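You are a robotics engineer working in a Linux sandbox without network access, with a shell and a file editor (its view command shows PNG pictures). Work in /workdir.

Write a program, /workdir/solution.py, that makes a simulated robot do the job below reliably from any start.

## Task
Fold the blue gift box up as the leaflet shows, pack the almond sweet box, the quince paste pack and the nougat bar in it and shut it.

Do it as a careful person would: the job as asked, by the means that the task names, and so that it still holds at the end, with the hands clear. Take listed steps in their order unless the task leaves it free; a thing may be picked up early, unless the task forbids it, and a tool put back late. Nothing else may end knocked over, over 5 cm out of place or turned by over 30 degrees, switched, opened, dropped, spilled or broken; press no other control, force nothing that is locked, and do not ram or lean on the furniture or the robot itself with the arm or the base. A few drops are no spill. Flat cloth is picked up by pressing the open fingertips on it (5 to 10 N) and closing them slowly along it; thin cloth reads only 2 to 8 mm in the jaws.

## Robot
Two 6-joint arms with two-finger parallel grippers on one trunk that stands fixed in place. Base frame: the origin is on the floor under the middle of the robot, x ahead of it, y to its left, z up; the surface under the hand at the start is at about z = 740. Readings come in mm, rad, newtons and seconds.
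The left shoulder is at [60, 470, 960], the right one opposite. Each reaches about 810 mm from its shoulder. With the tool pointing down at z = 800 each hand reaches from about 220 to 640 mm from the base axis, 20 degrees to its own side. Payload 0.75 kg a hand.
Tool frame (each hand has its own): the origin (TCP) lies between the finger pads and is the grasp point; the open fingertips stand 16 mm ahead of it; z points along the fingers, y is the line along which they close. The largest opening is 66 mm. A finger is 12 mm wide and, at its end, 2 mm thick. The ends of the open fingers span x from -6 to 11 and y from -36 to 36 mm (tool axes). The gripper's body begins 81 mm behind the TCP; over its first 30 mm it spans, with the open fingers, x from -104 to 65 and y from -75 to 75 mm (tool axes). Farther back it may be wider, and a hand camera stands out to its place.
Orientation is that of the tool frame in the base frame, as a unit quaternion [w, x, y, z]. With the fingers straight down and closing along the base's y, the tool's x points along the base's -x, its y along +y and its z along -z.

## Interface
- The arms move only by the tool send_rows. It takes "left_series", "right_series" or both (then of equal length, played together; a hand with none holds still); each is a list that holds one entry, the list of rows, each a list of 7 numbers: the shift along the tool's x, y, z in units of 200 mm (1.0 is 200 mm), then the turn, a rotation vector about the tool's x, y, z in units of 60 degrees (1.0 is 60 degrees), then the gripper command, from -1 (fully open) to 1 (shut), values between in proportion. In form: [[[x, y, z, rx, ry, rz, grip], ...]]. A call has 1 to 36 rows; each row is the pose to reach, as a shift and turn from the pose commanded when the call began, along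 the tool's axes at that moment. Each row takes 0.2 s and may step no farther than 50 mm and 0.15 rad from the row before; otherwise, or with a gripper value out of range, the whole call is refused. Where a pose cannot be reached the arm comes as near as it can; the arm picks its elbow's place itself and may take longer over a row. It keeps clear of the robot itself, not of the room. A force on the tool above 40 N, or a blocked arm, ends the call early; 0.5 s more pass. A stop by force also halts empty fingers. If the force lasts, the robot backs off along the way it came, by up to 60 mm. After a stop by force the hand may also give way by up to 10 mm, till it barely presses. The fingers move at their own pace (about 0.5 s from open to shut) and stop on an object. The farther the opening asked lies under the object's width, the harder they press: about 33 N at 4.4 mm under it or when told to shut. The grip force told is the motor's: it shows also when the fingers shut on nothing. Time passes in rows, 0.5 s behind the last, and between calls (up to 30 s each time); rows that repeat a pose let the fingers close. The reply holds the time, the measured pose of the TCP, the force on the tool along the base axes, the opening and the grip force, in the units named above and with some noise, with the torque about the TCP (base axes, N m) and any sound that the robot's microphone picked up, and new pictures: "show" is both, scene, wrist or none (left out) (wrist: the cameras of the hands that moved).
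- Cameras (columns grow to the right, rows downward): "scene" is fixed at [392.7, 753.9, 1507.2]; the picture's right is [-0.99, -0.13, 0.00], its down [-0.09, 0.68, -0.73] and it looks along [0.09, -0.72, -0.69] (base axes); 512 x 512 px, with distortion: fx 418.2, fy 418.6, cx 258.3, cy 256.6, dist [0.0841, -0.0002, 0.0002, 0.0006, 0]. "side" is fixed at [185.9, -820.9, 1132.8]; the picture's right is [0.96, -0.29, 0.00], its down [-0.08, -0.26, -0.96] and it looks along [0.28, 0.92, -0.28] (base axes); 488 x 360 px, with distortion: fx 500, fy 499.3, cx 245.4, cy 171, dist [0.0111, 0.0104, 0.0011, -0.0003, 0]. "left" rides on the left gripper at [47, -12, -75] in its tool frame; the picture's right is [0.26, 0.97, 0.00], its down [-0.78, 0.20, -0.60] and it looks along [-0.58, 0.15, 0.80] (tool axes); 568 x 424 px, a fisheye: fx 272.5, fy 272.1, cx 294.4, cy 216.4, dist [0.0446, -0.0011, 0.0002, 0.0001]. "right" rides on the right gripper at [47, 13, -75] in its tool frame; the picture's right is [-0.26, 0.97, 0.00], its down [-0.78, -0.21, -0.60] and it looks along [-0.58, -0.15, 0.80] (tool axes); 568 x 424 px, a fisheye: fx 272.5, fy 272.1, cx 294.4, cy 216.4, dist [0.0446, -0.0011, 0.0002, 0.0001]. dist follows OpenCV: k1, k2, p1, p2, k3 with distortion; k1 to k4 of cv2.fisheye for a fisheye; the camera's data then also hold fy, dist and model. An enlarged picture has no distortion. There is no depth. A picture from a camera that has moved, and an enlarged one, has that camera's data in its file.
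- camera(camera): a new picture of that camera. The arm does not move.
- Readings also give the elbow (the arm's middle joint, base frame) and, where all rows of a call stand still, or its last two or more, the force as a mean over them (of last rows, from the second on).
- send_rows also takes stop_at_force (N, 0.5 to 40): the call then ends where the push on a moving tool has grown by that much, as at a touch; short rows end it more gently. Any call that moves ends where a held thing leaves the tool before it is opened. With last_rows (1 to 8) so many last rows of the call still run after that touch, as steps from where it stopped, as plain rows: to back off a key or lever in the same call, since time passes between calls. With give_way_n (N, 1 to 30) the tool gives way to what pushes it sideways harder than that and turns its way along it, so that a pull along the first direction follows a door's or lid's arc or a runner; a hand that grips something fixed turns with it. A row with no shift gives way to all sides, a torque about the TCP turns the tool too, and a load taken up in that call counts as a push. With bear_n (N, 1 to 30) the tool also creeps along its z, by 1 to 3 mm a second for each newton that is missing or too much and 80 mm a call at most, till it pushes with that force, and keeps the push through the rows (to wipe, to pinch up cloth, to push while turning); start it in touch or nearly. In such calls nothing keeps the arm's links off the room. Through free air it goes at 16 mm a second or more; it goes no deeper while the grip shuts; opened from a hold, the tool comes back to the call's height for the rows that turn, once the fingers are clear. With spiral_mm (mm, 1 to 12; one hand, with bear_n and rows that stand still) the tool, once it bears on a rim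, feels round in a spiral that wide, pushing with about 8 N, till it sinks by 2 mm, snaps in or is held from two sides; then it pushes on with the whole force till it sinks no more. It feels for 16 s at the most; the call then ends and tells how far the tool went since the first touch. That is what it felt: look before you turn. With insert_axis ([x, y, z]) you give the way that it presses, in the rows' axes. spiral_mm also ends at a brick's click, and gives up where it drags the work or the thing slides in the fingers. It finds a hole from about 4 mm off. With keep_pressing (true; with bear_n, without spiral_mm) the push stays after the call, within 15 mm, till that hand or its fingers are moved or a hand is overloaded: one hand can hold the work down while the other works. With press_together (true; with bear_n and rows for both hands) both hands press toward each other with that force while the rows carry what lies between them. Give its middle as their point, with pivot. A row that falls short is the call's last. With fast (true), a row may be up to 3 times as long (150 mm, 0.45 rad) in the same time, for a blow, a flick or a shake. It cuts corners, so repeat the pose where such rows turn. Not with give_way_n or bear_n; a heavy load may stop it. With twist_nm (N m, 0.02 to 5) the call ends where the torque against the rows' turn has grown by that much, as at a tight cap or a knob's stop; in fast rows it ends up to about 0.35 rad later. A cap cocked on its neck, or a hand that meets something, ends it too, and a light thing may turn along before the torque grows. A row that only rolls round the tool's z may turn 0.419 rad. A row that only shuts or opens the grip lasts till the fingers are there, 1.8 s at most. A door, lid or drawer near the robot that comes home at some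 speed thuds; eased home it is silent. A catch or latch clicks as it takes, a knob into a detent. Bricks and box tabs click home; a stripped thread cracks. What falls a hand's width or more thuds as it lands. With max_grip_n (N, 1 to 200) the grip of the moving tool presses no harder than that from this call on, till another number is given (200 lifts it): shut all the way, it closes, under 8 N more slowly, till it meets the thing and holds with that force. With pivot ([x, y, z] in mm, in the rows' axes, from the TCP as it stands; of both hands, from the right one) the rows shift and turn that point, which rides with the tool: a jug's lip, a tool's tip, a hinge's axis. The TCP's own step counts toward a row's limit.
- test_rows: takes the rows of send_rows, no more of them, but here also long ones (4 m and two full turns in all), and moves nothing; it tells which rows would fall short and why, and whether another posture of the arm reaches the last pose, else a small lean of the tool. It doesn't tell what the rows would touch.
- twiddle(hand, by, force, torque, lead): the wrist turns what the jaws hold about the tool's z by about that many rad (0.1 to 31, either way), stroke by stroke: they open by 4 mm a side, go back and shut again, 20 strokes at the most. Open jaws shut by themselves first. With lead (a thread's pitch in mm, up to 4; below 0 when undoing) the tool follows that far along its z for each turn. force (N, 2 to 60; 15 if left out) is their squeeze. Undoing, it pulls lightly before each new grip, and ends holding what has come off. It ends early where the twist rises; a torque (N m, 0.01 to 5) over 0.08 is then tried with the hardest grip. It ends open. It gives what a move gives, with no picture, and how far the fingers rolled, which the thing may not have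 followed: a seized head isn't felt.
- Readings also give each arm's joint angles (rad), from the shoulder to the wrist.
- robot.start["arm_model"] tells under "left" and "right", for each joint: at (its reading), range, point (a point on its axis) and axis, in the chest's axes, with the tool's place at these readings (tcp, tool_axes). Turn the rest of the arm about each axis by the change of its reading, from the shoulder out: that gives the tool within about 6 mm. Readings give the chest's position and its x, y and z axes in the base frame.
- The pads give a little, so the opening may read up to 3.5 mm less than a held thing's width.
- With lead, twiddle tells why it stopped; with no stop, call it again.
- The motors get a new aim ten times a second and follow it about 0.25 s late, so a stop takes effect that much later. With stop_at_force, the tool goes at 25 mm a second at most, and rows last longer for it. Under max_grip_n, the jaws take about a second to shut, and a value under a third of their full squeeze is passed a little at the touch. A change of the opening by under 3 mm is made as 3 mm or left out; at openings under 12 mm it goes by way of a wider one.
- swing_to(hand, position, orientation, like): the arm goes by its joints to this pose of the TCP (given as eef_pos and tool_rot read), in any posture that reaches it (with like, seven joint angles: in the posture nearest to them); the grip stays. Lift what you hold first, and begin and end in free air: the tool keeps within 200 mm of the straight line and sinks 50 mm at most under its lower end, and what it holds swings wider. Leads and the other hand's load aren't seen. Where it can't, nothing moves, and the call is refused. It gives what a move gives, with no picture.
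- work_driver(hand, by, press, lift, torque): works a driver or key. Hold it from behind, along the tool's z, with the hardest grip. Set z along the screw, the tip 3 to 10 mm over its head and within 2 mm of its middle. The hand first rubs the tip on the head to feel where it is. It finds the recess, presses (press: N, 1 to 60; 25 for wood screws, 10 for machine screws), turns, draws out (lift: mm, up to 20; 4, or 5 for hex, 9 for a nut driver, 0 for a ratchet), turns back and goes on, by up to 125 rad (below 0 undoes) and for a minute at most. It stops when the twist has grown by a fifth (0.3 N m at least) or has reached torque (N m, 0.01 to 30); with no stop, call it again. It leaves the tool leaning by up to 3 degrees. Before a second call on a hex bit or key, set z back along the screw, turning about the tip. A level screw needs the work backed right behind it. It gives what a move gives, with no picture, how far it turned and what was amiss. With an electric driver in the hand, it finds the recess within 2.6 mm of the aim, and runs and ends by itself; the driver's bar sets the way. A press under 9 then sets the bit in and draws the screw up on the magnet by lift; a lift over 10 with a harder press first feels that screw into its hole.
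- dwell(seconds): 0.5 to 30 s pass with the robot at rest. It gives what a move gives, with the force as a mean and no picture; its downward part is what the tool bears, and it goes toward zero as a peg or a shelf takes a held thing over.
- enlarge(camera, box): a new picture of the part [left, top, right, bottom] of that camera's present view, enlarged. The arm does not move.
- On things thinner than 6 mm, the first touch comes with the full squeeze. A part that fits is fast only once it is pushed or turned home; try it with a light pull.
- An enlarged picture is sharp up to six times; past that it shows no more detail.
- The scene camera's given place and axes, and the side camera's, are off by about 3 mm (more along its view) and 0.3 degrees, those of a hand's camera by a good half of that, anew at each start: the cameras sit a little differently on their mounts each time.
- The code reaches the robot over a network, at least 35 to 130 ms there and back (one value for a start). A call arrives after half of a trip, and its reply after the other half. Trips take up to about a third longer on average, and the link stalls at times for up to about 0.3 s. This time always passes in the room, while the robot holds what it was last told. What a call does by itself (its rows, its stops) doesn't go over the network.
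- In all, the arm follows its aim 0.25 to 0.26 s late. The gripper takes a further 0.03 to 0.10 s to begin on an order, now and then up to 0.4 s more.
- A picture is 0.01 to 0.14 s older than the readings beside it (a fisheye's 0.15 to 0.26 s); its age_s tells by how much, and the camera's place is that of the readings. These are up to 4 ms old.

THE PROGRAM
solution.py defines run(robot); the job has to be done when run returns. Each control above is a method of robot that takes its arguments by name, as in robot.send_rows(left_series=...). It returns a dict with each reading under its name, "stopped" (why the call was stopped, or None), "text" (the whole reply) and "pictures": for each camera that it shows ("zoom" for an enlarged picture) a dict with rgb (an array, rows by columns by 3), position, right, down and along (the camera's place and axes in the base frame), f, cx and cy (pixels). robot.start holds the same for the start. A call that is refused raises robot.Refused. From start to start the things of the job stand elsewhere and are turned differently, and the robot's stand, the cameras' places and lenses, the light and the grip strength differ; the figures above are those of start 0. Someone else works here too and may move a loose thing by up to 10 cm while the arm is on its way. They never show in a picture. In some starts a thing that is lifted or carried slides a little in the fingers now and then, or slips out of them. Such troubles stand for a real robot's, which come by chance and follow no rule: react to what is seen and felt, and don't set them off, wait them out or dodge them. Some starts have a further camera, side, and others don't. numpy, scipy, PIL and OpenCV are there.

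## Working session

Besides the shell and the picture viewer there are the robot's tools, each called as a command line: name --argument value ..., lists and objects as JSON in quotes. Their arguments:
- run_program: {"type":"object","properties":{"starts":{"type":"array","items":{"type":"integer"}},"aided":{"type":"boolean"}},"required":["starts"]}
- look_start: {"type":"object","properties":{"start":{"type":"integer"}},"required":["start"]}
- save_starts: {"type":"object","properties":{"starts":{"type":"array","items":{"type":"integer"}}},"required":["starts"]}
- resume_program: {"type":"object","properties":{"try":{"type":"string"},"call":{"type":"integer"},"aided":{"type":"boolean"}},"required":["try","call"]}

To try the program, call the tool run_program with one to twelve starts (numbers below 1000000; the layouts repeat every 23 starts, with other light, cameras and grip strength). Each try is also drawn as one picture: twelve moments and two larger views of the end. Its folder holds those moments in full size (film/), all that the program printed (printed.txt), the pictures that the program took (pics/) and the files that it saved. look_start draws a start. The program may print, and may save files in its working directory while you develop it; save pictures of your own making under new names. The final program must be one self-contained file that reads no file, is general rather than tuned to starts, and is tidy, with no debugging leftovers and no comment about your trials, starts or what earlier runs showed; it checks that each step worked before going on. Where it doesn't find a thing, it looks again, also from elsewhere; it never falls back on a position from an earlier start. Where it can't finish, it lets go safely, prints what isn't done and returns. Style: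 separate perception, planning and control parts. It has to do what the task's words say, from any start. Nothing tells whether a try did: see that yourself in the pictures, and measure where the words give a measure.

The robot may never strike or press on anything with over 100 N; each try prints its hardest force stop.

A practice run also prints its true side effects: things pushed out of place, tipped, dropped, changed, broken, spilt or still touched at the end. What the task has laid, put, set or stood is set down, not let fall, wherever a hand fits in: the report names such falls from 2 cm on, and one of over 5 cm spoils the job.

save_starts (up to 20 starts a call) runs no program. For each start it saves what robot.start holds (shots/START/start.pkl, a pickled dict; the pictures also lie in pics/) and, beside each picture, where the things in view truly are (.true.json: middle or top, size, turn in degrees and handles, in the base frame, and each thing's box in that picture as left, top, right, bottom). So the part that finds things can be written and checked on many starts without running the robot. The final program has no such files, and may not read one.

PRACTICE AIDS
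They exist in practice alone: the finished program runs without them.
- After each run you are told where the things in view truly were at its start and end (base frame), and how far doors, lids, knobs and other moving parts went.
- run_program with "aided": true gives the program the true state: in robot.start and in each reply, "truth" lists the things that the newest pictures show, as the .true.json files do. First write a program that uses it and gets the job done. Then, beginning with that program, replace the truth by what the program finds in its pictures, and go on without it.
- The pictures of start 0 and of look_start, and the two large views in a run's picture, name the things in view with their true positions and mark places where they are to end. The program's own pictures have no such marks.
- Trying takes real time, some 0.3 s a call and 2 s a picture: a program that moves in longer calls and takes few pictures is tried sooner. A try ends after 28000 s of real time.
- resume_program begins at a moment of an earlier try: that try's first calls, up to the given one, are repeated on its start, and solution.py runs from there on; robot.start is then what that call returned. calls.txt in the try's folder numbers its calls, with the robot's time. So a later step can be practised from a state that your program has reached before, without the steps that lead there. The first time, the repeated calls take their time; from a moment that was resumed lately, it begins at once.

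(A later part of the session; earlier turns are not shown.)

run_program --starts '[9,10,7,12]' --aided true

```text
start 9: the program ran to its end; ended at 1700 s after 793 calls; force stops 1, the hardest at 40 N; side effects: none; picture: runs/073_start9/film.png
truly, at the start (base frame, mm): blue gift box middle [333.0, 51.0, 741.0], turned -66.0 degrees; almond sweet box middle [384.0, -351.0, 761.0], turned 99.0 degrees; blue gift box inside top [337.0, 52.0, 743.0], turned -66.0 degrees; quince paste pack middle [471.0, -341.0, 761.0], turned 90.0 degrees; nougat bar middle [550.0, -332.0, 762.0], turned 100.0 degrees; blue gift box back wall middle [414.0, 86.0, 741.0], turned to -0.0 degrees (shut 90.0, open 0.0); blue gift box right outer wall middle [382.0, -59.0, 741.0], turned to -0.0 degrees (shut 90.0, open 0.0); blue gift box front wall middle [253.0, 15.0, 741.0], turned to 0.0 degrees (shut 90.0, open 0.0); blue gift box right back ear middle [457.0, -15.0, 741.0], turned to 0.0 degrees (shut 90.0, open 0.0); blue gift box right front ear middle [299.0, -85.0, 741.0], turned to -0.0 degrees (shut 90.0, open 0.0); blue gift box right wall top middle [396.0, -91.0, 741.0], turned to 0.0 degrees (shut 90.0, open 0.0); blue gift box left outer wall middle [285.0, 160.0, 741.0], turned to -0.0 degrees (shut 90.0, open 0.0); blue gift box left back ear middle [368.0, 186.0, 741.0], turned to 0.0 degrees (shut 90.0, open 0.0); sweets board middle [466.0, -342.0, 746.0], turned 96.0 degrees; blue gift box lid middle [493.0, 121.0, 741.0], turned to -0.0 degrees (shut 90.0, open 0.0); blue gift box left front ear middle [209.0, 116.0, 741.0], turned to -0.0 degrees (shut 90.0, open 0.0)
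truly, at the end (base frame, mm): blue gift box middle [356.0, 114.0, 741.0], turned -96.0 degrees; almond sweet box middle [354.0, 72.0, 752.0], turned -6.0 degrees; blue gift box inside top [360.0, 113.0, 743.0], turned -96.0 degrees; quince paste pack middle [363.0, 159.0, 752.0], turned 173.0 degrees; nougat bar middle [358.0, 117.0, 753.0], turned 174.0 degrees; blue gift box left wall top middle [365.0, 198.0, 804.0], turned to 92.9 degrees (shut 90.0, open 0.0); blue gift box left front ear middle [334.0, 202.0, 772.0], turned to 89.5 degrees (shut 90.0, open 0.0); blue gift box left outer wall middle [366.0, 202.0, 773.0], turned to 89.6 degrees (shut 90.0, open 0.0); blue gift box left inner wall middle [365.0, 195.0, 773.0], turned to 86.4 degrees (shut 90.0, open 0.0); blue gift box left lid wing middle [365.0, 186.0, 779.0], turned to 99.5 degrees (shut 90.0, open 0.0); sweets board middle [466.0, -342.0, 746.0], turned 96.0 degrees; blue gift box left back ear middle [396.0, 195.0, 771.0], turned to 89.5 degrees (shut 90.0, open 0.0); blue gift box lid middle [356.0, 114.0, 802.0], turned to 91.2 degrees (shut 90.0, open 0.0); blue gift box front wall middle [299.0, 120.0, 773.0], turned to 89.2 degrees (shut 90.0, open 0.0); blue gift box tuck flap middle [302.0, 120.0, 772.0], turned to 88.4 degrees (shut 90.0, open 0.0); blue gift box back wall middle [411.0, 108.0, 773.0], turned to 91.2 degrees (shut 90.0, open 0.0)
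truly, parts that move: blue gift box back wall turns from 90 (shut) to 0 (open) degrees: -0 at the start, -0.7 to 161.7 on the way, 91.2 at the end; blue gift box right outer wall turns from 90 (shut) to 0 (open) degrees: -0 at the start, -0.1 to 90.3 on the way, 89.6 at the end; blue gift box front wall turns from 90 (shut) to 0 (open) degrees: 0 at the start, 0 to 156.3 on the way, 89.2 at the end; blue gift box right back ear turns from 90 (shut) to 0 (open) degrees: 0 at the start, -76 to 149 on the way, 89.5 at the end; blue gift box right front ear turns from 90 (shut) to 0 (open) degrees: -0 at the start, -63.2 to 144.4 on the way, 89.5 at the end; blue gift box right wall top turns from 90 (shut) to 0 (open) degrees: 0 at the start, -1.8 to 94.8 on the way, 91.2 at the end; blue gift box left outer wall turns from 90 (shut) to 0 (open) degrees: -0 at the start, -0.1 to 90.4 on the way, 89.6 at the end; blue gift box left back ear turns from 90 (shut) to 0 (open) degrees: 0 at the start, -76 to 139.6 on the way, 89.5 at the end
stage 8 ["Trying to fold the panel 'front': stopped in row 19 (right hand): the force on t"]

start 10: the program ran to its end; ended at 1921 s after 871 calls; force stops 0; side effects: none; picture: runs/073_start10/film.png
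truly, at the start (base frame, mm): blue gift box middle [304.0, 183.0, 741.0], turned -67.0 degrees; almond sweet box middle [316.0, -270.0, 761.0], turned -180.0 degrees; blue gift box inside top [308.0, 185.0, 743.0], turned -67.0 degrees; quince paste pack middle [321.0, -183.0, 761.0], turned 171.0 degrees; nougat bar middle [325.0, -103.0, 762.0], turned -179.0 degrees; blue gift box right outer wall middle [351.0, 73.0, 741.0], turned to -0.0 degrees (shut 90.0, open 0.0); blue gift box front wall middle [224.0, 149.0, 741.0], turned to 0.0 degrees (shut 90.0, open 0.0); blue gift box back wall middle [385.0, 218.0, 741.0], turned to -0.0 degrees (shut 90.0, open 0.0); blue gift box right front ear middle [268.0, 48.0, 741.0], turned to -0.0 degrees (shut 90.0, open 0.0); blue gift box right back ear middle [427.0, 116.0, 741.0], turned to 0.0 degrees (shut 90.0, open 0.0); blue gift box right wall top middle [365.0, 41.0, 741.0], turned to 0.0 degrees (shut 90.0, open 0.0); blue gift box right inner wall middle [378.0, 9.0, 741.0], turned to 0.0 degrees (shut 90.0, open 0.0); sweets board middle [320.0, -188.0, 746.0], turned 177.0 degrees; blue gift box left outer wall middle [257.0, 293.0, 741.0], turned to -0.0 degrees (shut 90.0, open 0.0); blue gift box left front ear middle [181.0, 250.0, 741.0], turned to -0.0 degrees (shut 90.0, open 0.0); blue gift box left back ear middle [341.0, 318.0, 741.0], turned to 0.0 degrees (shut 90.0, open 0.0)
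truly, at the end (base frame, mm): blue gift box middle [348.0, 104.0, 741.0], turned -99.0 degrees; almond sweet box middle [341.0, 60.0, 752.0], turned -8.0 degrees; blue gift box inside top [352.0, 104.0, 743.0], turned -99.0 degrees; quince paste pack middle [354.0, 142.0, 752.0], turned -7.0 degrees; nougat bar middle [352.0, 107.0, 753.0], turned -7.0 degrees; blue gift box left wall top middle [361.0, 189.0, 804.0], turned to 92.5 degrees (shut 90.0, open 0.0); blue gift box left front ear middle [330.0, 193.0, 772.0], turned to 89.5 degrees (shut 90.0, open 0.0); blue gift box left lid wing middle [359.0, 173.0, 790.0], turned to 109.9 degrees (shut 90.0, open 0.0); blue gift box left outer wall middle [362.0, 192.0, 773.0], turned to 89.6 degrees (shut 90.0, open 0.0); blue gift box left inner wall middle [361.0, 185.0, 773.0], turned to 86.9 degrees (shut 90.0, open 0.0); blue gift box left back ear middle [393.0, 184.0, 772.0], turned to 89.5 degrees (shut 90.0, open 0.0); sweets board middle [320.0, -188.0, 746.0], turned 177.0 degrees; blue gift box lid middle [351.0, 104.0, 812.0], turned to 83.2 degrees (shut 90.0, open 0.0); blue gift box tuck flap middle [297.0, 112.0, 791.0], turned to 95.2 degrees (shut 90.0, open 0.0); blue gift box front wall middle [292.0, 113.0, 773.0], turned to 89.6 degrees (shut 90.0, open 0.0); blue gift box back wall middle [405.0, 96.0, 773.0], turned to 89.2 degrees (shut 90.0, open 0.0)
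truly, parts that move: blue gift box right outer wall turns from 90 (shut) to 0 (open) degrees: -0 at the start, -0.1 to 93 on the way, 89.6 at the end; blue gift box front wall turns from 90 (shut) to 0 (open) degrees: 0 at the start, 0 to 155.8 on the way, 89.6 at the end; blue gift box back wall turns from 90 (shut) to 0 (open) degrees: -0 at the start, -0.5 to 161.5 on the way, 89.2 at the end; blue gift box right front ear turns from 90 (shut) to 0 (open) degrees: -0 at the start, -61.6 to 143.1 on the way, 89.5 at the end; blue gift box right back ear turns from 90 (shut) to 0 (open) degrees: 0 at the start, -75.4 to 151.8 on the way, 89.5 at the end; blue gift box right wall top turns from 90 (shut) to 0 (open) degrees: 0 at the start, -1.2 to 94.3 on the way, 89.5 at the end; blue gift box right inner wall turns from 90 (shut) to 0 (open) degrees: 0 at the start, 0 to 111.3 on the way, 89.8 at the end; blue gift box left outer wall turns from 90 (shut) to 0 (open) degrees: -0 at the start, -0.1 to 90.4 on the way, 89.6 at the end
stage 8 ['Trying to pack the quince paste pack: stopped in row 1 (right hand): the held th']

start 7: the program ran to its end; ended at 1970 s after 897 calls; force stops 0; side effects: none; picture: runs/073_start7/film.png
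truly, at the start (base frame, mm): blue gift box middle [398.0, 234.0, 741.0], turned -79.0 degrees; almond sweet box middle [513.0, -158.0, 761.0], turned -115.0 degrees; blue gift box inside top [402.0, 235.0, 743.0], turned -79.0 degrees; quince paste pack middle [436.0, -118.0, 761.0], turned -124.0 degrees; nougat bar middle [365.0, -81.0, 762.0], turned -114.0 degrees; blue gift box left back ear middle [463.0, 358.0, 741.0], turned to 0.0 degrees (shut 90.0, open 0.0); blue gift box left outer wall middle [376.0, 352.0, 741.0], turned to -0.0 degrees (shut 90.0, open 0.0); blue gift box back wall middle [485.0, 250.0, 741.0], turned to -0.0 degrees (shut 90.0, open 0.0); blue gift box left wall top middle [369.0, 386.0, 741.0], turned to 0.0 degrees (shut 90.0, open 0.0); blue gift box left inner wall middle [363.0, 420.0, 741.0], turned to 0.0 degrees (shut 90.0, open 0.0); blue gift box left front ear middle [292.0, 326.0, 741.0], turned to -0.0 degrees (shut 90.0, open 0.0); blue gift box left lid wing middle [551.0, 365.0, 741.0], turned to 0.0 degrees (shut 90.0, open 0.0); blue gift box front wall middle [312.0, 217.0, 741.0], turned to 0.0 degrees (shut 90.0, open 0.0); blue gift box lid middle [569.0, 266.0, 741.0], turned to -0.0 degrees (shut 90.0, open 0.0); blue gift box right back ear middle [504.0, 142.0, 741.0], turned to 0.0 degrees (shut 90.0, open 0.0); blue gift box right outer wall middle [420.0, 116.0, 741.0], turned to -0.0 degrees (shut 90.0, open 0.0)
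truly, at the end (base frame, mm): blue gift box middle [448.0, 95.0, 741.0], turned -100.0 degrees; almond sweet box middle [433.0, 50.0, 752.0], turned 170.0 degrees; blue gift box inside top [452.0, 94.0, 743.0], turned -100.0 degrees; quince paste pack middle [454.0, 141.0, 752.0], turned 171.0 degrees; nougat bar middle [442.0, 99.0, 753.0], turned 170.0 degrees; blue gift box tuck flap middle [387.0, 106.0, 860.0], turned to 48.0 degrees (shut 90.0, open 0.0); blue gift box left lid wing middle [458.0, 168.0, 817.0], turned to 97.9 degrees (shut 90.0, open 0.0); blue gift box left wall top middle [463.0, 179.0, 804.0], turned to 92.7 degrees (shut 90.0, open 0.0); blue gift box left front ear middle [433.0, 184.0, 771.0], turned to 89.5 degrees (shut 90.0, open 0.0); blue gift box left outer wall middle [464.0, 182.0, 773.0], turned to 89.6 degrees (shut 90.0, open 0.0); blue gift box left inner wall middle [463.0, 175.0, 773.0], turned to 86.7 degrees (shut 90.0, open 0.0); blue gift box lid middle [458.0, 93.0, 835.0], turned to 54.5 degrees (shut 90.0, open 0.0); blue gift box left back ear middle [494.0, 173.0, 771.0], turned to 89.5 degrees (shut 90.0, open 0.0); blue gift box front wall middle [393.0, 105.0, 773.0], turned to 90.9 degrees (shut 90.0, open 0.0); sweets board middle [440.0, -122.0, 746.0], turned -117.0 degrees
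truly, parts that move: blue gift box left back ear turns from 90 (shut) to 0 (open) degrees: 0 at the start, -76 to 141 on the way, 89.5 at the end; blue gift box left outer wall turns from 90 (shut) to 0 (open) degrees: -0 at the start, -0.1 to 90.4 on the way, 89.6 at the end; blue gift box back wall turns from 90 (shut) to 0 (open) degrees: -0 at the start, -0.2 to 161.7 on the way, 91.2 at the end; blue gift box left wall top turns from 90 (shut) to 0 (open) degrees: 0 at the start, -1.3 to 98.1 on the way, 92.7 at the end; blue gift box left inner wall turns from 90 (shut) to 0 (open) degrees: 0 at the start, 0 to 109.1 on the way, 86.7 at the end; blue gift box left front ear turns from 90 (shut) to 0 (open) degrees: -0 at the start, -54 to 149.6 on the way, 89.5 at the end; blue gift box left lid wing turns from 90 (shut) to 0 (open) degrees: 0 at the start, -0.6 to 166.7 on the way, 97.9 at the end; blue gift box front wall turns from 90 (shut) to 0 (open) degrees: 0 at the start, 0 to 153.6 on the way, 90.9 at the end
stage 7 ["Trying to fold the panel 'lid': the lid catches on something", "TROUBLE could not fold the panel 'lid'"]

start 12: the program ran to its end; ended at 1866 s after 854 calls; force stops 2, the hardest at 40 N; side effects: none; picture: runs/073_start12/film.png
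truly, at the start (base frame, mm): blue gift box middle [402.0, 135.0, 741.0], turned -71.0 degrees; almond sweet box middle [540.0, -279.0, 761.0], turned -117.0 degrees; blue gift box inside top [406.0, 137.0, 743.0], turned -71.0 degrees; quince paste pack middle [465.0, -236.0, 761.0], turned -126.0 degrees; nougat bar middle [396.0, -196.0, 762.0], turned -116.0 degrees; blue gift box front wall middle [319.0, 107.0, 741.0], turned to 0.0 degrees (shut 90.0, open 0.0); blue gift box left front ear middle [284.0, 211.0, 741.0], turned to -0.0 degrees (shut 90.0, open 0.0); blue gift box right front ear middle [356.0, 3.0, 741.0], turned to -0.0 degrees (shut 90.0, open 0.0); blue gift box left outer wall middle [363.0, 249.0, 741.0], turned to -0.0 degrees (shut 90.0, open 0.0); blue gift box right outer wall middle [442.0, 22.0, 741.0], turned to -0.0 degrees (shut 90.0, open 0.0); blue gift box back wall middle [486.0, 164.0, 741.0], turned to -0.0 degrees (shut 90.0, open 0.0); blue gift box left wall top middle [352.0, 282.0, 741.0], turned to 0.0 degrees (shut 90.0, open 0.0); blue gift box right wall top middle [453.0, -11.0, 741.0], turned to 0.0 degrees (shut 90.0, open 0.0); blue gift box left back ear middle [448.0, 268.0, 741.0], turned to 0.0 degrees (shut 90.0, open 0.0); blue gift box right back ear middle [520.0, 60.0, 741.0], turned to 0.0 degrees (shut 90.0, open 0.0); blue gift box left inner wall middle [340.0, 314.0, 741.0], turned to 0.0 degrees (shut 90.0, open 0.0)
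truly, at the end (base frame, mm): blue gift box middle [352.0, 109.0, 741.0], turned -100.0 degrees; almond sweet box middle [345.0, 69.0, 752.0], turned 170.0 degrees; blue gift box inside top [356.0, 109.0, 743.0], turned -100.0 degrees; quince paste pack middle [364.0, 155.0, 752.0], turned -8.0 degrees; nougat bar middle [356.0, 113.0, 753.0], turned -10.0 degrees; blue gift box left wall top middle [367.0, 193.0, 804.0], turned to 92.7 degrees (shut 90.0, open 0.0); blue gift box left front ear middle [336.0, 199.0, 772.0], turned to 89.5 degrees (shut 90.0, open 0.0); blue gift box left outer wall middle [368.0, 196.0, 773.0], turned to 89.6 degrees (shut 90.0, open 0.0); blue gift box left inner wall middle [367.0, 189.0, 773.0], turned to 86.7 degrees (shut 90.0, open 0.0); blue gift box left lid wing middle [366.0, 182.0, 779.0], turned to 98.6 degrees (shut 90.0, open 0.0); blue gift box left back ear middle [398.0, 188.0, 771.0], turned to 89.5 degrees (shut 90.0, open 0.0); blue gift box lid middle [352.0, 109.0, 802.0], turned to 91.2 degrees (shut 90.0, open 0.0); sweets board middle [469.0, -238.0, 746.0], turned -120.0 degrees; blue gift box front wall middle [296.0, 120.0, 773.0], turned to 89.2 degrees (shut 90.0, open 0.0); blue gift box tuck flap middle [299.0, 119.0, 772.0], turned to 88.4 degrees (shut 90.0, open 0.0); blue gift box back wall middle [407.0, 99.0, 773.0], turned to 91.2 degrees (shut 90.0, open 0.0)
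truly, parts that move: blue gift box front wall turns from 90 (shut) to 0 (open) degrees: 0 at the start, 0 to 159.9 on the way, 89.2 at the end; blue gift box left front ear turns from 90 (shut) to 0 (open) degrees: -0 at the start, -74.7 to 154.6 on the way, 89.5 at the end; blue gift box right front ear turns from 90 (shut) to 0 (open) degrees: -0 at the start, -74.7 to 146.2 on the way, 89.5 at the end; blue gift box left outer wall turns from 90 (shut) to 0 (open) degrees: -0 at the start, -0.2 to 90.4 on the way, 89.6 at the end; blue gift box right outer wall turns from 90 (shut) to 0 (open) degrees: -0 at the start, -0.2 to 90.3 on the way, 89.6 at the end; blue gift box back wall turns from 90 (shut) to 0 (open) degrees: -0 at the start, -0.1 to 161.7 on the way, 91.2 at the end; blue gift box left wall top turns from 90 (shut) to 0 (open) degrees: 0 at the start, -1.4 to 98.1 on the way, 92.7 at the end; blue gift box right wall top turns from 90 (shut) to 0 (open) degrees: 0 at the start, -1.8 to 94.4 on the way, 90.3 at the end
stage 8 ["Trying to fold the panel 'front': stopped in row 9 (right hand): the force on th", 'Trying to pack the quince paste pack: stopped in row 2 (right hand): the held th']
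```

```bash
cd /workdir; cat runs/073_start10/log.txt; echo; cat runs/073_start7/log.txt
```

```text
views 13 [4.  2.5 3.  3.8 1.3 2.7 3.2 1.7 1.7 4.4 2.2 5.  2.2] [306.9 184.1] 23.0
#51 308,184,23 0.98 G [3.5 0.6 0.4] e(0 0 0) 
== 0 t=94
#70 333,231,3 0.99  e(-0 -1 -0) 
#89 334,232,3 0.99  e(-0 -1 -0) LI=22
#107 331,230,4 0.99  e(-0 -1 -0) RI=22
   ! 117 right hand out of reach, approached as far as the arm can: row 1 (row 1: the arm would mee
#126 372,177,74 0.98  e(-1 -0 -1) 
#145 381,168,85 0.98  e(-1 0 -0) 
#164 380,161,84 0.98  e(-1 1 -0) front=18
#183 380,160,85 0.98  e(-1 0 -0) tuck=23
== 1 t=305
#205 380,160,84 0.98  e(-2 0 -0) front=93 LFE=-34 RFE=-34(-6)
#222 385,103,90 0.98  e(-1 1 -0) 
#253 383,109,90 0.97  e(-1 1 -1) back=93 LBE=-42 lid=-32 RBE=-42(+9) tuck=10
== 2 t=470
#269 367,218,158 0.97  e(2 2 -0) RFE=-34(-7)
#292 367,220,158 0.98  e(2 1 -0) back=81 LI=22(+10) RBE=90
#308 370,219,157 0.98  e(1 1 -0) front=80 LI=22(+9) RFE=85
#320 370,220,157 0.98  e(1 1 -0) 
#334 370,220,157 0.98  e(2 1 0) 
   pinch 8.5
   down [ -7.5 -84.3  13.9] [-6.   0.8 26. ] 8.8 17.7
#349 371,218,157 0.98  e(-1 0 -0) RFE=90 RI=102(-7)
   pinch 9.0
   down [ -4.1 -85.2   4.6] [ 3.7 -2.6 11.3] 9.1 8.4
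#361 369,218,157 0.98  e(1 1 -0) LBE=-41(+7) RI=102(-8)
   ! 365 heard: click, click
#373 371,216,156 0.98  e(-3 1 -0) back=88(-5) front=88 LBE=-41(+12) RI=86(+8)
== 3 t=759
#393 406,131,-13 0.93  e(3 -2 1) RO=90 RR=92
#417 413,123,-17 0.94  e(2 -3 1) LBE=72
   glance 0.87 38684
#438 399,134,-13 0.94  e(0 -3 0) 
#462 397,133,-12 0.95  e(-0 -3 0) LBE=81 LFE=90
#475 397,134,-12 0.96  e(0 -0 -0) LO=41
#489 397,134,-12 0.96  e(0 -0 -0) LBE=85 LI=28(-5) LO=51
   pinch 13.4
   hard 8.3
   ! 496 heard: click, click
   down [ 8.5 85.6  7.5] [-1.6 -2.  19.1] 9.1 8.4
#503 396,134,-12 0.97  e(0 -0 1) LI=98 LO=90 LR=82
#514 396,134,-12 0.97  e(0 -1 1) LI=86 LR=93
== 4 t=1098
#536 331,114,50 0.98  e(-0 0 -0) LBE=90
   far a 0.73
   item a 0.74 1.00
   item a 0.68 1.00
   item a 0.68 0.93
   items [('a', 1.0, -38.0, 12.0, 1, 0), ('q', -232.0, -184.0, 21.0, -59, 0), ('n', -168.0, -136.0, 22.0, -49, 0)]
#568 332,115,50 0.98  e(1 1 -0) 
   lump 4535 [ -3.1 -38.6]
   far q 0.50
   item q 0.72 1.00
   item q 0.58 1.00
Trying to pack the quince paste pack: stopped in row 1 (right hand): the held thing left the tool; the commanded pose is now the measured one
#596 332,115,50 0.97  e(1 0 -0) 
   lump 0 [0. 0.]
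   far q 0.44
   item q 0.46 0.57
   item q 0.44 0.00
   item q 0.46 0.00
   far q 0.43
   item q 0.45 0.00
   item q 0.50 0.57
   far q 0.69
   item q 0.70 1.00
   item q 0.57 1.00
   item q 0.65 0.98
   items [('a', 1.0, -38.0, 12.0, 1, 0), ('q', 1.0, 41.0, 12.0, 1, 0), ('n', -168.0, -136.0, 22.0, -49, 0)]
#655 332,115,50 0.97  e(1 0 -0) 
   lump 3346 [-1.7 40.5]
   far n 0.37
   far n 0.29
   far n 0.43
   item n 0.41 0.02
   item n 0.34 0.02
   item n 0.45 0.12
   far n 0.43
   item n 0.52 0.89
   item n 0.61 0.90
   item n 0.61 0.89
   items [('a', 1.0, -43.0, 12.0, 1, 0), ('q', 1.0, 48.0, 12.0, 2, 0), ('n', 4.0, 3.0, 13.0, 1, 0)]
#707 332,115,50 0.96  e(1 1 -0) 
   lump 2445 [3.2 3.4]
== 5 t=1462
#726 340,105,-11 0.94  e(-1 -1 -0) 
#758 341,105,-10 0.93  e(1 -1 -0) RW=97
#782 341,103,-11 0.96  e(1 -1 -0) 
#806 344,100,-11 0.93  e(4 -2 -1) 
#820 346,99,-12 0.93  e(7 -3 -1) 
== 6 t=1743
   glance 0.85 9259
#850 352,105,-8 0.86x4  e(-1 0 0) LW=102(-6) lid=80 tuck=98(-5)
#869 351,105,-8 0.87x4  e(-1 0 -0) LW=110(-14)
== 7 t=1911

views 12 [4.3 3.1 1.3 4.1 1.9 1.9 1.7 3.4 3.6 2.2 4.6 3.2] [400.2 240.8] 11.5
#51 399,241,12 0.98 G [1.5 7.2 0.7] e(0 -0 0) 
== 0 t=97
#70 347,254,2 0.99  e(0 0 0) 
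#88 347,254,2 0.99  e(-0 -0 -0) LI=21
#106 346,255,3 0.99  e(0 0 0) RI=22
#125 374,172,72 0.99  e(-2 -1 0) 
#144 380,167,85 0.99  e(-1 -0 -0) 
#164 377,158,84 0.99  e(-1 -0 -0) front=17
#184 377,158,84 0.99  e(-1 -1 -0) tuck=23
== 1 t=313
#206 377,158,83 0.98  e(-1 0 0) front=92 LFE=-29 RFE=-29(-11)
#221 387,107,90 0.98  e(-1 -0 -0) 
#251 384,115,90 0.96  e(0 -2 0) back=93 LBE=-42 lid=-32 RBE=-42(+37) tuck=8
== 2 t=475
#267 367,219,158 0.98  e(1 -0 0) back=86 RBE=-42(+33) RFE=-29(-9)
#290 368,220,158 0.98  e(1 1 0) back=80 RBE=90
#306 372,219,156 0.98  e(-0 0 0) front=78 RFE=82
#318 371,220,156 0.98  e(-1 -0 0) 
#333 371,220,156 0.98  e(-0 0 0) 
   pinch 8.8
   down [ -7.4 -84.5   7.4] [ 1.2 -2.  16.1] 8.8 13.7
#348 372,218,156 0.98  e(-1 0 0) 
#363 371,218,156 0.98  e(-1 0 -0) 
   pinch 8.8
   down [ -5.5 -85.    4.6] [ 0.6 -1.1 11.9] 9.1 9.1
#376 372,218,156 0.98  e(-1 -1 0) front=83
#391 372,217,155 0.98  e(-1 0 0) 
   pinch 8.8
   down [ -7.8 -85.2  11.3] [ 0.4 -0.9 20.7] 8.8 17.4
#404 372,218,155 0.98  e(-1 -0 0) RFE=90(-4) RI=104(-9) RO=90
   pinch 9.1
   down [ -3.1 -84.7   3.3] [ 2.3 -2.7  9. ] 9.1 6.7
#416 371,218,155 0.98  e(-0 -0 0) RI=103(-8)
   ! 419 heard: click, click
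#427 374,217,155 0.98  e(-3 -0 -0) back=88 front=88 RI=86(+9)
== 3 t=919
#448 402,134,-14 0.95  e(3 -1 1) RR=93
#471 406,128,-14 0.96  e(4 -2 1) LBE=84
#487 404,130,-14 0.97  e(2 -1 0) LFE=89
#499 404,130,-14 0.97  e(2 -0 0) LO=41
#513 404,131,-14 0.97  e(2 -0 0) LI=27(-6) LO=51
   pinch 8.8
   ! 521 heard: click, click
   down [10.3 87.4 10.6] [ 0.   3.  21.2] 8.8 16.3
#528 404,132,-13 0.98  e(3 -0 0) LI=99 LO=90 LR=80
#540 405,133,-13 0.98  e(3 -0 0) LI=86 LR=94
== 4 t=1188
#563 334,113,50 0.99  e(1 -1 0) LBE=90
   far a 0.58
   item a 0.62 0.95
   item a 0.73 0.93
   item a 0.78 0.97
   items [('a', 1.0, -40.0, 12.0, 0, 0), ('q', -101.0, -228.0, 21.0, 7, 0), ('n', -119.0, -150.0, 22.0, 17, 0)]
#595 334,113,50 0.99  e(1 -1 0) 
   lump 3957 [ -0.6 -41.5]
   far q 0.45
   item q 0.43 0.10
   item q 0.57 1.00
   item q 0.59 0.88
   item q 0.68 1.00
   items [('a', 1.0, -40.0, 12.0, 0, 0), ('q', 4.0, 42.0, 12.0, 2, 0), ('n', -119.0, -150.0, 22.0, 17, 0)]
#631 334,113,50 0.98  e(1 -1 0) 
   lump 3113 [ 2.4 39.6]
   far n 0.53
   item n 0.61 0.96
   item n 0.61 0.93
   item n 0.60 0.93
   items [('a', 1.0, -43.0, 12.0, 0, 0), ('q', 4.0, 44.0, 12.0, 2, 0), ('n', 2.0, 3.0, 13.0, 0, 0)]
#662 334,113,50 0.98  e(1 -1 0) 
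   lump 2622 [2.2 1.6]
== 5 t=1390
#679 340,106,-11 0.97  e(3 -1 0) 
#713 342,104,-10 0.96  e(3 -0 0) RW=97
#735 344,106,-10 0.97  e(2 -1 0) 
#758 346,107,-10 0.97  e(4 -1 0) 
#772 346,106,-10 0.97  e(4 -1 0) 
#786 345,106,-10 0.97  e(3 -2 0) 
== 6 t=1701
Trying to fold the panel 'lid': the lid catches on something
#808 357,108,-11 0.91  e(2 -2 1) LW=98 lid=32 tuck=62
#829 379,110,-12 0.94  e(-1 -1 0) lid=54 tuck=48(+4)
#850 403,107,-12 0.94  e(-1 -1 0) 
#871 425,105,-10 0.94  e(-0 -0 0) tuck=61
#891 451,103,-9 0.94  e(-1 -0 -0) tuck=48
TROUBLE could not fold the panel 'lid'
```

```bash
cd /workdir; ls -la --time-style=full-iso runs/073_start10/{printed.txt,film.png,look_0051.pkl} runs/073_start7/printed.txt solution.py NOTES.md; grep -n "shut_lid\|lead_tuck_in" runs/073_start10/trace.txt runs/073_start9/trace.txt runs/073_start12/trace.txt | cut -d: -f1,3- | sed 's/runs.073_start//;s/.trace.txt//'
```

```text
-rw-r--r-- 1 agent agent    9619 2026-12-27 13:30:50.205448068 +0000 NOTES.md
-rw-r--r-- 1 agent agent 1259890 1970-01-01 00:00:00.000000000 +0000 runs/073_start10/film.png
-rw-r--r-- 1 agent agent  713540 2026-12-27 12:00:55.313690347 +0000 runs/073_start10/look_0051.pkl
-rw-r--r-- 1 agent agent      93 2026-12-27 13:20:56.745474720 +0000 runs/073_start10/printed.txt
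-rw-r--r-- 1 agent agent     115 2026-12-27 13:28:21.077454765 +0000 runs/073_start7/printed.txt
-rw-r--r-- 1 agent agent  109318 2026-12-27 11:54:44.813265467 +0000 solution.py
10:#828 lead_tuck_in:9 l [148 -13 193] e [ 1 -1 -2] F [14 -8  2] g60/0.0 dB [-5  6  1]  lid=-33
10:#829 lead_tuck_in:11 l [ 27 -12 154] e [1 0 1] F [ 6 -3  4] g48/0.9 dB [-5  6  1]  lid=8 tuck=111
10:#830 lead_tuck_in:12 l [ 22 -13 143] e [-2 -1 -1] F [-9  3  5] g41/2.2 dB [4 4 4]  lid=18 tuck=116
10:#831 lead_tuck_in:13 l [-19 -13 101] e [ 2 -1  3] F [ 3 -5 -1] g40/1.2 dB [9 7 5]  lid=56 tuck=108
10:#832 lead_tuck_in:14 l [-26 -13  81] e [ 1 -1  3] F [-1 -2  4] g41/2.3 dB [10  7  5]  lid=69 tuck=104
10:#833 lead_tuck_in:17 l [-31 -13  78] e [ 4 -1  2] F [-3  2  1] g47/0.3 dB [10  7  5]  lid=73 tuck=102
10:#834 lead_tuck_in:18 l [-40 -12  79] e [6 0 3] F [-2  3  1] g66/0.0 dB [10  7  5]  
10:#835 shut_lid:8 l [-41 -13  71] e [ 7 -1 14] F [-3  5 19] g66/0.0 dB [10  5  5]  lid=79 tuck=99
10:#836 shut_lid:9 l [-41 -13  71] e [ 8  0 13] F [-4  5 26] g66/0.1 dB [10  5  5]  
10:#838 shut_lid:11 l [-47 -11 108] e [2 1 1] F [ 0  1 -3] g66/0.0 dB [6 8 3]  LW=102
10:#853 shut_lid:8 l [-44 -15  70] e [ 4 -3 12] F [-4  5 21] g66/0.1 dB [ 3 -3  0]  lid=81 tuck=97
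10:#854 shut_lid:9 l [-44 -15  69] e [ 4 -3 12] F [-5  5 28] g66/0.0 dB [ 3 -3  0]  
10:#856 shut_lid:11 l [-47 -12 106] e [ 2  0 -1] F [-1  1 -3] g66/0.0 dB [0 0 0]  LW=110 lid=83 tuck=95
9:#768 lead_tuck_in:9 l [154 -13 196] e [ 1 -1  2] F [14 -8  2] g60/0.1 dB [ 0  5 -1]  lid=-32 tuck=52
9:#769 lead_tuck_in:11 l [ 25 -12 152] e [-2  0 -1] F [ 6 -2  4] g48/1.0 dB [ 0  5 -1]  lid=13 tuck=109
9:#770 lead_tuck_in:12 l [ 21 -13 141] e [-3 -1 -4] F [-9  4  3] g42/1.7 dB [8 4 3]  lid=22 tuck=114
9:#771 lead_tuck_in:13 l [-20 -13  98] e [ 1 -1  1] F [ 3 -5  0] g39/2.8 dB [13  7  3]  lid=59 tuck=104
9:#772 lead_tuck_in:14 l [-25 -13  82] e [ 2 -1  3] F [ 0 -1  5] g39/1.3 dB [13  7  3]  lid=70
9:#773 lead_tuck_in:17 l [-31 -13  79] e [ 4 -1  3] F [-3  4  2] g45/0.9 dB [12  8  3]  lid=74 tuck=102
9:#774 lead_tuck_in:18 l [-42 -12  78] e [4 0 2] F [-3  4  2] g66/0.0 dB [11  7  3]  
9:#775 shut_lid:8 l [-45 -12  59] e [4 0 2] F [1 0 4] g66/0.1 dB [11  7  3]  lid=89 tuck=91
9:#776 shut_lid:9 l [-46 -11  56] e [ 2  1 -1] F [ 3 -3  8] g66/0.1 dB [11  7  3]  lid=91 tuck=88
9:#778 shut_lid:11 l [-48 -11 107] e [1 1 0] F [ 0  0 -4] g66/0.1 dB [9 9 2]  
12:#830 lead_tuck_in:9 l [152 -13 190] e [-2 -1 -4] F [12 -8  1] g60/0.0 dB [ 1  7 -1]  
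12:#831 lead_tuck_in:11 l [ 28 -10 152] e [2 2 0] F [ 5 -3  4] g48/1.7 dB [ 1  7 -1]  back=91 lid=12 tuck=113
12:#832 lead_tuck_in:12 l [ 23 -12 142] e [ 0  0 -3] F [-9  4  5] g41/2.2 dB [11  6  2]  lid=22 tuck=115
12:#833 lead_tuck_in:13 l [-17 -11 101] e [4 1 3] F [ 3 -4  2] g38/0.9 dB [17  9  2]  lid=59 tuck=103
12:#834 lead_tuck_in:14 l [-24 -12  82] e [4 0 4] F [ 2 -1  5] g39/0.7 dB [17 10  2]  lid=71
12:#835 lead_tuck_in:17 l [-29 -12  79] e [6 0 3] F [-3  4  3] g46/0.2 dB [16 10  2]  lid=74 tuck=102
12:#836 lead_tuck_in:18 l [-39 -11  79] e [7 1 3] F [-2  4  1] g66/0.4 dB [15  9  1]  
12:#837 shut_lid:8 l [-42 -11  61] e [6 1 4] F [1 0 5] g66/0.1 dB [14  9  1]  lid=89 tuck=91
12:#838 shut_lid:9 l [-44 -11  57] e [5 1 0] F [ 2 -1 11] g66/0.0 dB [14  9  1]  lid=91 tuck=88
12:#840 shut_lid:11 l [-46 -12 107] e [3 0 0] F [ 1  0 -3] g66/0.1 dB [12 10  0]  
```

```bash
cd /workdir; for k in 9 10 7 12; do ls -l --time-style=+%H:%M runs/073_start$k/state_* | awk '{gsub(/.*state_/,"",$7); gsub(/.pkl/,"",$7); printf "%s=%s ",$7+0,$6}'; echo; done; for k in 0 1 2 3 4 5 6 7 8 9 10 11 12; do [ -d runs/071_start$k ] && ls -l --time-style=+%H:%M runs/071_start$k/state_* | sed -n '1p;$p' | awk '{gsub(/.*state_/,"",$7); gsub(/.pkl/,"",$7); printf "%s=%s ",$7+0,$6}'; echo -n "| "; done; echo; nproc; uptime; ps aux --sort=-%cpu | head -5
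```

```text
51=12:01 70=12:02 88=12:03 107=12:04 126=12:06 145=12:07 169=12:09 188=12:10 207=12:11 228=12:12 247=12:13 270=12:15 299=12:19 315=12:20 338=12:23 354=12:25 366=12:27 381=12:29 396=12:31 408=12:32 429=12:34 451=12:37 467=12:40 479=12:41 493=12:43 508=12:45 520=12:47 543=12:48 575=12:50 607=12:52 646=12:55 665=12:56 699=13:00 722=13:02 746=13:06 760=13:08 791=13:12 
51=12:00 70=12:02 89=12:03 107=12:04 126=12:06 145=12:07 164=12:08 183=12:10 205=12:12 222=12:13 253=12:16 269=12:17 292=12:19 308=12:22 320=12:23 334=12:25 349=12:27 361=12:29 373=12:30 393=12:32 417=12:35 438=12:37 462=12:40 475=12:41 489=12:43 503=12:46 514=12:47 536=12:48 568=12:50 596=12:52 655=12:56 707=12:59 726=13:00 758=13:04 782=13:06 806=13:11 820=13:13 850=13:17 869=13:20 
51=12:01 70=12:02 88=12:03 106=12:04 125=12:06 144=12:08 164=12:09 184=12:10 206=12:12 221=12:13 251=12:16 267=12:17 290=12:20 306=12:22 318=12:23 333=12:26 348=12:28 363=12:30 376=12:32 391=12:34 404=12:35 416=12:37 427=12:38 448=12:40 471=12:42 487=12:45 499=12:46 513=12:48 528=12:50 540=12:52 563=12:54 595=12:56 631=12:57 662=12:59 679=13:00 713=13:04 735=13:06 758=13:10 772=13:13 786=13:15 808=13:17 829=13:20 850=13:23 871=13:25 891=13:27 
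51=12:01 70=12:02 89=12:03 109=12:04 128=12:06 152=12:08 176=12:09 195=12:11 214=12:12 232=12:13 250=12:14 271=12:16 286=12:16 316=12:20 333=12:21 356=12:24 372=12:27 385=12:29 399=12:31 413=12:33 424=12:34 444=12:35 466=12:39 487=12:40 513=12:43 527=12:45 541=12:47 555=12:50 566=12:51 587=12:53 619=12:55 644=12:56 677=12:58 710=13:00 729=13:02 765=13:05 785=13:08 808=13:12 822=13:14 852=13:19 
51=10:05 747=11:09 | 51=10:05 785=11:12 | | 51=10:05 579=10:53 | 51=10:05 257=10:17 | 51=10:04 793=11:13 | 51=10:03 422=10:37 | 51=10:03 450=10:41 | 51=10:03 748=11:10 | 51=10:03 241=10:15 | 51=10:04 584=10:54 | 51=10:04 866=11:17 | 51=10:04 569=10:53 | 
2
 13:31:12 up 16:33,  0 users,  load average: 0.09, 0.08, 0.10
USER       PID %CPU %MEM    VSZ   RSS TTY      STAT START   TIME COMMAND
agent    13685  8.3  0.0   5896  3100 ?        S    13:31   0:00 bash /dev/fd/3
root     11255  0.5  0.0      0     0 ?        I    09:38   1:15 [kdamond.0]
root         1  0.2  0.3  67740 14880 ?        S<Ll Dec26   2:49 /process_api --firecracker-init --addr 0.0.0.0:2024 --max-ws-buffer-size 32768 --block-local-connections --log-vsock-port 5002 --control-vsock-port 5001 --listen-vsock-port 2024 --tcp-readiness-only --auth-required
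```

```bash
cd /workdir; grep -n "" runs/073_start7/trace.txt | sed -n '/fold_tuck/,$p' | cut -d: -f2- | cut -c1-130 | head -70; echo; grep "fold_wing\|start_wing" runs/073_start10/trace.txt | cut -c1-130
```

```text
#726 fold_tuck:5 l [ 77  35 170] e [-1 -1  0] F [ 1 -1  4] g2/29.4 dB [-2  3  0]  lid=-24 tuck=102
#727 fold_tuck:6 l [ 89  35 186] e [0 0 0] F [-6  0  0] g2/30.2 dB [-2  3  0]  tuck=53
#729 release:2 l [ 74  87 217] e [1 2 1] F [ 6 -1 -2] g30/0.1 dB [-2  3  0]  
#737 take:3 l [ 84  99 118] e [ 0 -1  2] F [ 1 -1  3] g60/0.0 dB [-2  1  0]  lid=-26
#740 start_wing:6 l [ 53  77 127] e [0 2 0] F [-3  4 -1] g2/30.1 dB [-2  2  0]  LW=95 lid=-18
#742 start_wing:8 l [ 64  92 125] e [1 0 0] F [-4  1  0] g2/30.3 dB [-2  2  0]  LW=52 lid=-25
#744 release:2 l [ 52 116 172] e [ 1  1 -1] F [ 6 -1 -1] g30/0.2 dB [-2  2  0]  
#746 fold_wing:10 l [100 109 117] e [-2 -2  0] F [2 0 2] g50/0.0 dB [-2  2  0]  
#747 fold_wing:12 l [ 85  83 127] e [2 5 1] F [ 2  2 -2] g65/0.0 dB [-2  2  0]  LW=89
#748 fold_wing:13 l [ 76  57 127] e [-1  0 -1] F [-1  2 -2] g50/0.1 dB [-2  2  0]  LW=121 lid=-34
#749 fold_wing:14 l [ 77  42 130] e [3 4 0] F [8 0 0] g18/1.1 dB [-2  2  0]  LW=160 lid=-24 tuck=51
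#751 fold_wing:16 l [ 70 101 132] e [-1 -4  1] F [-7  0  2] g64/0.1 dB [-2  2  0]  LW=84
#752 fold_wing:18 l [ 79 150 151] e [0 0 0] F [-1 -1 -3] g64/0.1 dB [-2  2  0]  
#760 fold_wing:10 l [ 95 100 118] e [-1 -2 -1] F [ 4  0 -1] g50/0.1 dB [-4  1  0]  lid=-30
#761 fold_wing:12 l [ 89  80 124] e [-1  1  1] F [ 3  1 -3] g66/0.0 dB [-4  1  0]  LW=93
#762 fold_wing:13 l [ 84  59 127] e [0 2 1] F [-3  2  0] g50/0.4 dB [-4  1  0]  LW=125 lid=-32
#763 fold_wing:14 l [ 84  40 126] e [ 1  3 -1] F [ 8  1 -2] g15/0.8 dB [-4  1  0]  LW=164 lid=-30
#765 fold_wing:16 l [ 79 102 129] e [ 1 -3  1] F [-7  0  3] g64/0.1 dB [-4  1  0]  LW=84
#766 fold_wing:18 l [ 90 150 148] e [ 2  0 -1] F [-1 -1 -5] g64/0.0 dB [-4  1  0]  
#774 fold_wing:10 l [ 97  99 116] e [-2 -3  0] F [3 1 1] g50/0.0 dB [-4  1  0]  LR=93 lid=-33
#775 fold_wing:12 l [ 95  81 122] e [2 2 1] F [ 7 -1 -3] g66/0.0 dB [-4  1  0]  LW=92
#776 fold_wing:13 l [ 87  59 125] e [-1  2  0] F [-1  1 -1] g50/0.1 dB [-4  1  0]  LW=126
#777 fold_wing:14 l [ 87  39 125] e [1 2 0] F [ 5 -1  0] g15/0.4 dB [-4  1  0]  LW=164
#779 fold_wing:16 l [ 81 102 127] e [ 0 -2 -1] F [-6  0  2] g64/0.1 dB [-4  1 -1]  LW=98
#780 fold_wing:18 l [ 94 150 147] e [1 1 0] F [ 0  1 -4] g64/0.0 dB [-4  1 -1]  
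#787 let_go:8 r [-58  18  41] e [ 1 -1 -2] F [ 2  9 -5] g2/29.8 dB [-3  0  1]  
#789 let_go:10 r [-67  19 105] e [ 2 -1  2] F [ 0 -1 -3] g30/0.1 dB [-3  0  1]  
#794 lead_tuck_in:9 l [156 -13 195] e [-1 -1  1] F [ 12 -10   2] g60/0.1 dB [-3  0  1]  
#795 lead_tuck_in:11 l [ 26 -12 153] e [0 0 1] F [ 6 -4  4] g48/1.2 dB [-3  0  1]  lid=13 tuck=106
#796 lead_tuck_in:12 l [ 22 -12 140] e [-2  0 -4] F [-8  3  4] g40/1.6 dB [8 0 3]  lid=23 tuck=113
#797 lead_tuck_in:13 l [-18 -11 100] e [3 1 2] F [ 3 -5  0] g40/1.6 dB [12  2  3]  lid=58 tuck=101
#798 lead_tuck_in:14 l [-19 -13  95] e [ 9 -1 16] F [-3  5 20] g43/11.8 dB [14  1  1]  
#800 withdraw:8 l [-43  -8  99] e [ -8   5 -20] F [ 4 -5 -2] g55/0.2 dB [9 3 0]  lid=60 tuck=75
#801 withdraw:8 l [-62 -11 167] e [-3  1 -8] F [ 0  0 -4] g55/0.0 dB [9 2 0]  lid=33 tuck=61
#812 lead_tuck_in:9 l [  1 -13 170] e [ 0 -1  2] F [1 0 2] g60/0.0 dB [-2  2 -1]  RR=91
#813 lead_tuck_in:11 l [-10 -10 125] e [ 0  2 -3] F [-1  0  4] g48/0.2 dB [12  3 -1]  lid=46 tuck=85
#814 lead_tuck_in:12 l [ -6  -9 118] e [ 4  3 -2] F [-1 -1  4] g40/1.1 dB [23  4  1]  lid=50
#815 lead_tuck_in:13 l [-19  -9  98] e [2 3 1] F [ 4 -4 -1] g40/0.5 dB [25  5  1]  lid=63 tuck=76
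#816 lead_tuck_in:14 l [-26 -10  80] e [2 2 1] F [ 0 -1  4] g40/0.2 dB [25  5  1]  lid=73 tuck=71
#817 lead_tuck_in:17 l [-33 -11  78] e [2 1 2] F [-3  5  2] g47/0.9 dB [25  5  0]  lid=76 tuck=61
#818 lead_tuck_in:18 l [-43 -11  79] e [4 1 2] F [-3  4  2] g66/0.0 dB [26  5  0]  
#819 shut_lid:8 l [-46 -11  63] e [3 1 6] F [-1  1  9] g66/0.1 dB [26  5  0]  lid=86 tuck=48
#820 shut_lid:9 l [-46 -11  61] e [2 1 4] F [-3  3 16] g66/0.1 dB [26  5  0]  tuck=40
#822 shut_lid:11 l [-50 -10 107] e [-1  2  0] F [ 0  0 -4] g66/0.1 dB [22  6 -1]  lid=63 tuck=48
#833 lead_tuck_in:9 l [-33 -13 140] e [-1 -1  1] F [ 0 -1  2] g60/0.1 dB [1 1 0]  lid=54
#834 lead_tuck_in:11 l [-23  -9  98] e [ 5  3 -3] F [-3  1  4] g47/0.5 dB [19  3  1]  lid=70 tuck=67
#835 lead_tuck_in:12 l [-18  -7  92] e [ 6  5 -1] F [-6  5  2] g42/0.7 dB [27  2  0]  
#836 lead_tuck_in:13 l [-21 -10  91] e [3 2 0] F [ 1  0 -1] g42/0.1 dB [27  2  0]  
#837 lead_tuck_in:14 l [-25 -13  79] e [ 3 -1  0] F [ 2 -1  3] g42/0.6 dB [28  3  1]  lid=75
#838 lead_tuck_in:17 l [-31 -13  77] e [ 4 -1  1] F [-4  4  2] g45/0.6 dB [28  3  1]  lid=78 tuck=61
#839 lead_tuck_in:18 l [-43 -14  77] e [ 4 -2  1] F [-4  4  2] g66/0.0 dB [28  3  1]  
#840 shut_lid:8 l [-45 -14  63] e [ 4 -2  5] F [-1  2 11] g66/0.1 dB [28  3  1]  lid=86 tuck=47
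#841 shut_lid:9 l [-45 -13  61] e [ 3 -1  4] F [-2  3 17] g66/0.1 dB [28  3  1]  tuck=38
#843 shut_lid:11 l [-48 -12 106] e [ 1  0 -1] F [ 1  0 -4] g66/0.0 dB [25  4  0]  lid=63 tuck=48
#854 lead_tuck_in:9 l [-33 -12 139] e [0 0 0] F [1 0 1] g60/0.1 dB [1 1 0]  lid=54
#855 lead_tuck_in:11 l [-27  -8  98] e [ 2  4 -1] F [-3  3  2] g47/0.1 dB [16  2  1]  lid=70 tuck=67
#856 lead_tuck_in:12 l [-21  -8  91] e [4 4 0] F [-5  4  2] g42/0.7 dB [24  3  2]  lid=72 RI=89
#857 lead_tuck_in:13 l [-22 -11  91] e [2 1 1] F [-3  3  3] g42/0.4 dB [24  3  2]  
#858 lead_tuck_in:14 l [-28 -12  79] e [0 0 0] F [ 1 -1  3] g42/0.7 dB [26  3  2]  lid=75
#859 lead_tuck_in:17 l [-32 -12  77] e [3 0 1] F [-4  4  2] g45/0.6 dB [26  3  2]  lid=77 tuck=61
#860 lead_tuck_in:18 l [-44 -12  77] e [3 0 1] F [-4  4  2] g66/0.0 dB [26  3  2]  
#861 shut_lid:8 l [-40 -15  74] e [ 8 -3 17] F [-3  3 21] g66/0.1 dB [29  0  3]  lid=79
#862 shut_lid:9 l [-40 -15  73] e [ 8 -3 16] F [-3  2 27] g66/0.1 dB [29  0  3]  
#864 shut_lid:11 l [-47 -11 107] e [2 1 0] F [ 0  1 -4] g66/0.1 dB [22  3  2]  lid=63
#875 lead_tuck_in:9 l [-32 -11 133] e [-1  1  1] F [ 1 -1  2] g60/0.1 dB [0 0 0]  lid=54
#876 lead_tuck_in:11 l [-24  -6  97] e [ 4  6 -4] F [-4  5  1] g48/0.5 dB [18  3  0]  lid=70 tuck=67
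#877 lead_tuck_in:12 l [-19  -8  91] e [ 6  3 -2] F [-6  4  1] g40/0.5 dB [27  2  1]  
#878 lead_tuck_in:13 l [-22 -10  90] e [ 1  2 -2] F [ 5 -5 -3] g40/0.0 dB [27  2  1]  
#879 lead_tuck_in:14 l [-26 -12  79] e [2 0 1] F [1 0 4] g40/0.0 dB [27  2  1]  lid=75 tuck=65
#880 lead_tuck_in:17 l [-33 -13  77] e [ 2 -1  1] F [-4  4  2] g46/0.4 dB [27  2  1]  lid=78 tuck=61

#736 start_wing:6 r [ 55 -75 128] e [2 0 1] F [ -4 -14   2] g2/33.4 dB [1 1 0]  lid=-17 RW=96
#738 start_wing:8 r [ 65 -91 126] e [1 0 0] F [ 4  9 -1] g2/32.5 dB [1 1 1]  lid=-23 RW=52
#742 fold_wing:10 r [ 101 -111  117] e [-1  0  0] F [-4 -4  2] g50/0.1 dB [1 1 1]  
#743 fold_wing:12 r [ 87 -81 125] e [ 4 -2 -1] F [-4 -8  2] g64/0.2 dB [1 1 1]  lid=-26 RW=92
#744 fold_wing:13 r [ 76 -57 128] e [-1  0 -1] F [-4 -7  2] g50/0.6 dB [1 1 1]  lid=-34 RW=119
#745 fold_wing:14 r [ 79 -41 129] e [ 5 -3  0] F [-3 -8  3] g15/1.0 dB [1 1 1]  lid=-24 RW=163
#747 fold_wing:16 r [  66 -101  131] e [-4  3  0] F [ 4  5 -3] g64/0.0 dB [1 1 1]  RW=97
#748 fold_wing:18 r [  78 -149  149] e [-1  0 -2] F [ 3  4 -4] g64/0.1 dB [1 1 1]  
#788 start_wing:6 l [ 52  76 129] e [-1  1  2] F [-6  5  3] g2/33.2 dB [-1  1  1]  LW=96 lid=-17
#790 start_wing:8 l [ 66  91 128] e [2 0 2] F [-7  3  4] g2/32.7 dB [-1  1  0]  LW=52 lid=-24
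#794 fold_wing:10 l [100 109 116] e [-1 -2 -1] F [1 0 3] g50/0.0 dB [-1  1  0]  
#795 fold_wing:12 l [ 83  83 126] e [1 4 0] F [ 2  1 -2] g66/0.1 dB [-1  1  0]  LW=87 lid=-26
#796 fold_wing:13 l [ 76  57 129] e [-1  0  0] F [-2  3 -1] g50/0.5 dB [-1  1  0]  LW=118 lid=-34
#797 fold_wing:14 l [ 77  42 129] e [ 3  4 -1] F [ 6  2 -2] g17/0.9 dB [-1  0  0]  LR=93 LW=159 lid=-24
#799 fold_wing:16 l [ 69 100 131] e [-2 -5  0] F [-6  0  2] g64/0.1 dB [-1  0  0]  LW=86
#800 fold_wing:18 l [ 79 150 152] e [1 0 1] F [-1  1 -4] g64/0.1 dB [-1  0  0]  
#808 fold_wing:10 l [ 93  99 121] e [-1 -3  0] F [1 0 3] g50/0.1 dB [-4  2  1]  lid=-31
#809 fold_wing:12 l [ 88  81 124] e [1 2 0] F [ 6  0 -4] g66/0.1 dB [-4  2  1]  LW=93
#810 fold_wing:13 l [ 82  58 127] e [0 1 0] F [-1  1 -2] g50/0.5 dB [-4  2  1]  LW=128
#811 fold_wing:14 l [ 81  40 127] e [ 1  3 -1] F [ 6  0 -1] g15/0.6 dB [-4  2  1]  LW=165 tuck=52
#813 fold_wing:16 l [ 75 102 130] e [-1 -2  0] F [-6  0  1] g64/0.1 dB [-4  2  1]  LW=98
#814 fold_wing:18 l [ 86 150 150] e [1 0 1] F [-1  0 -4] g64/0.1 dB [-4  2  1]  
```

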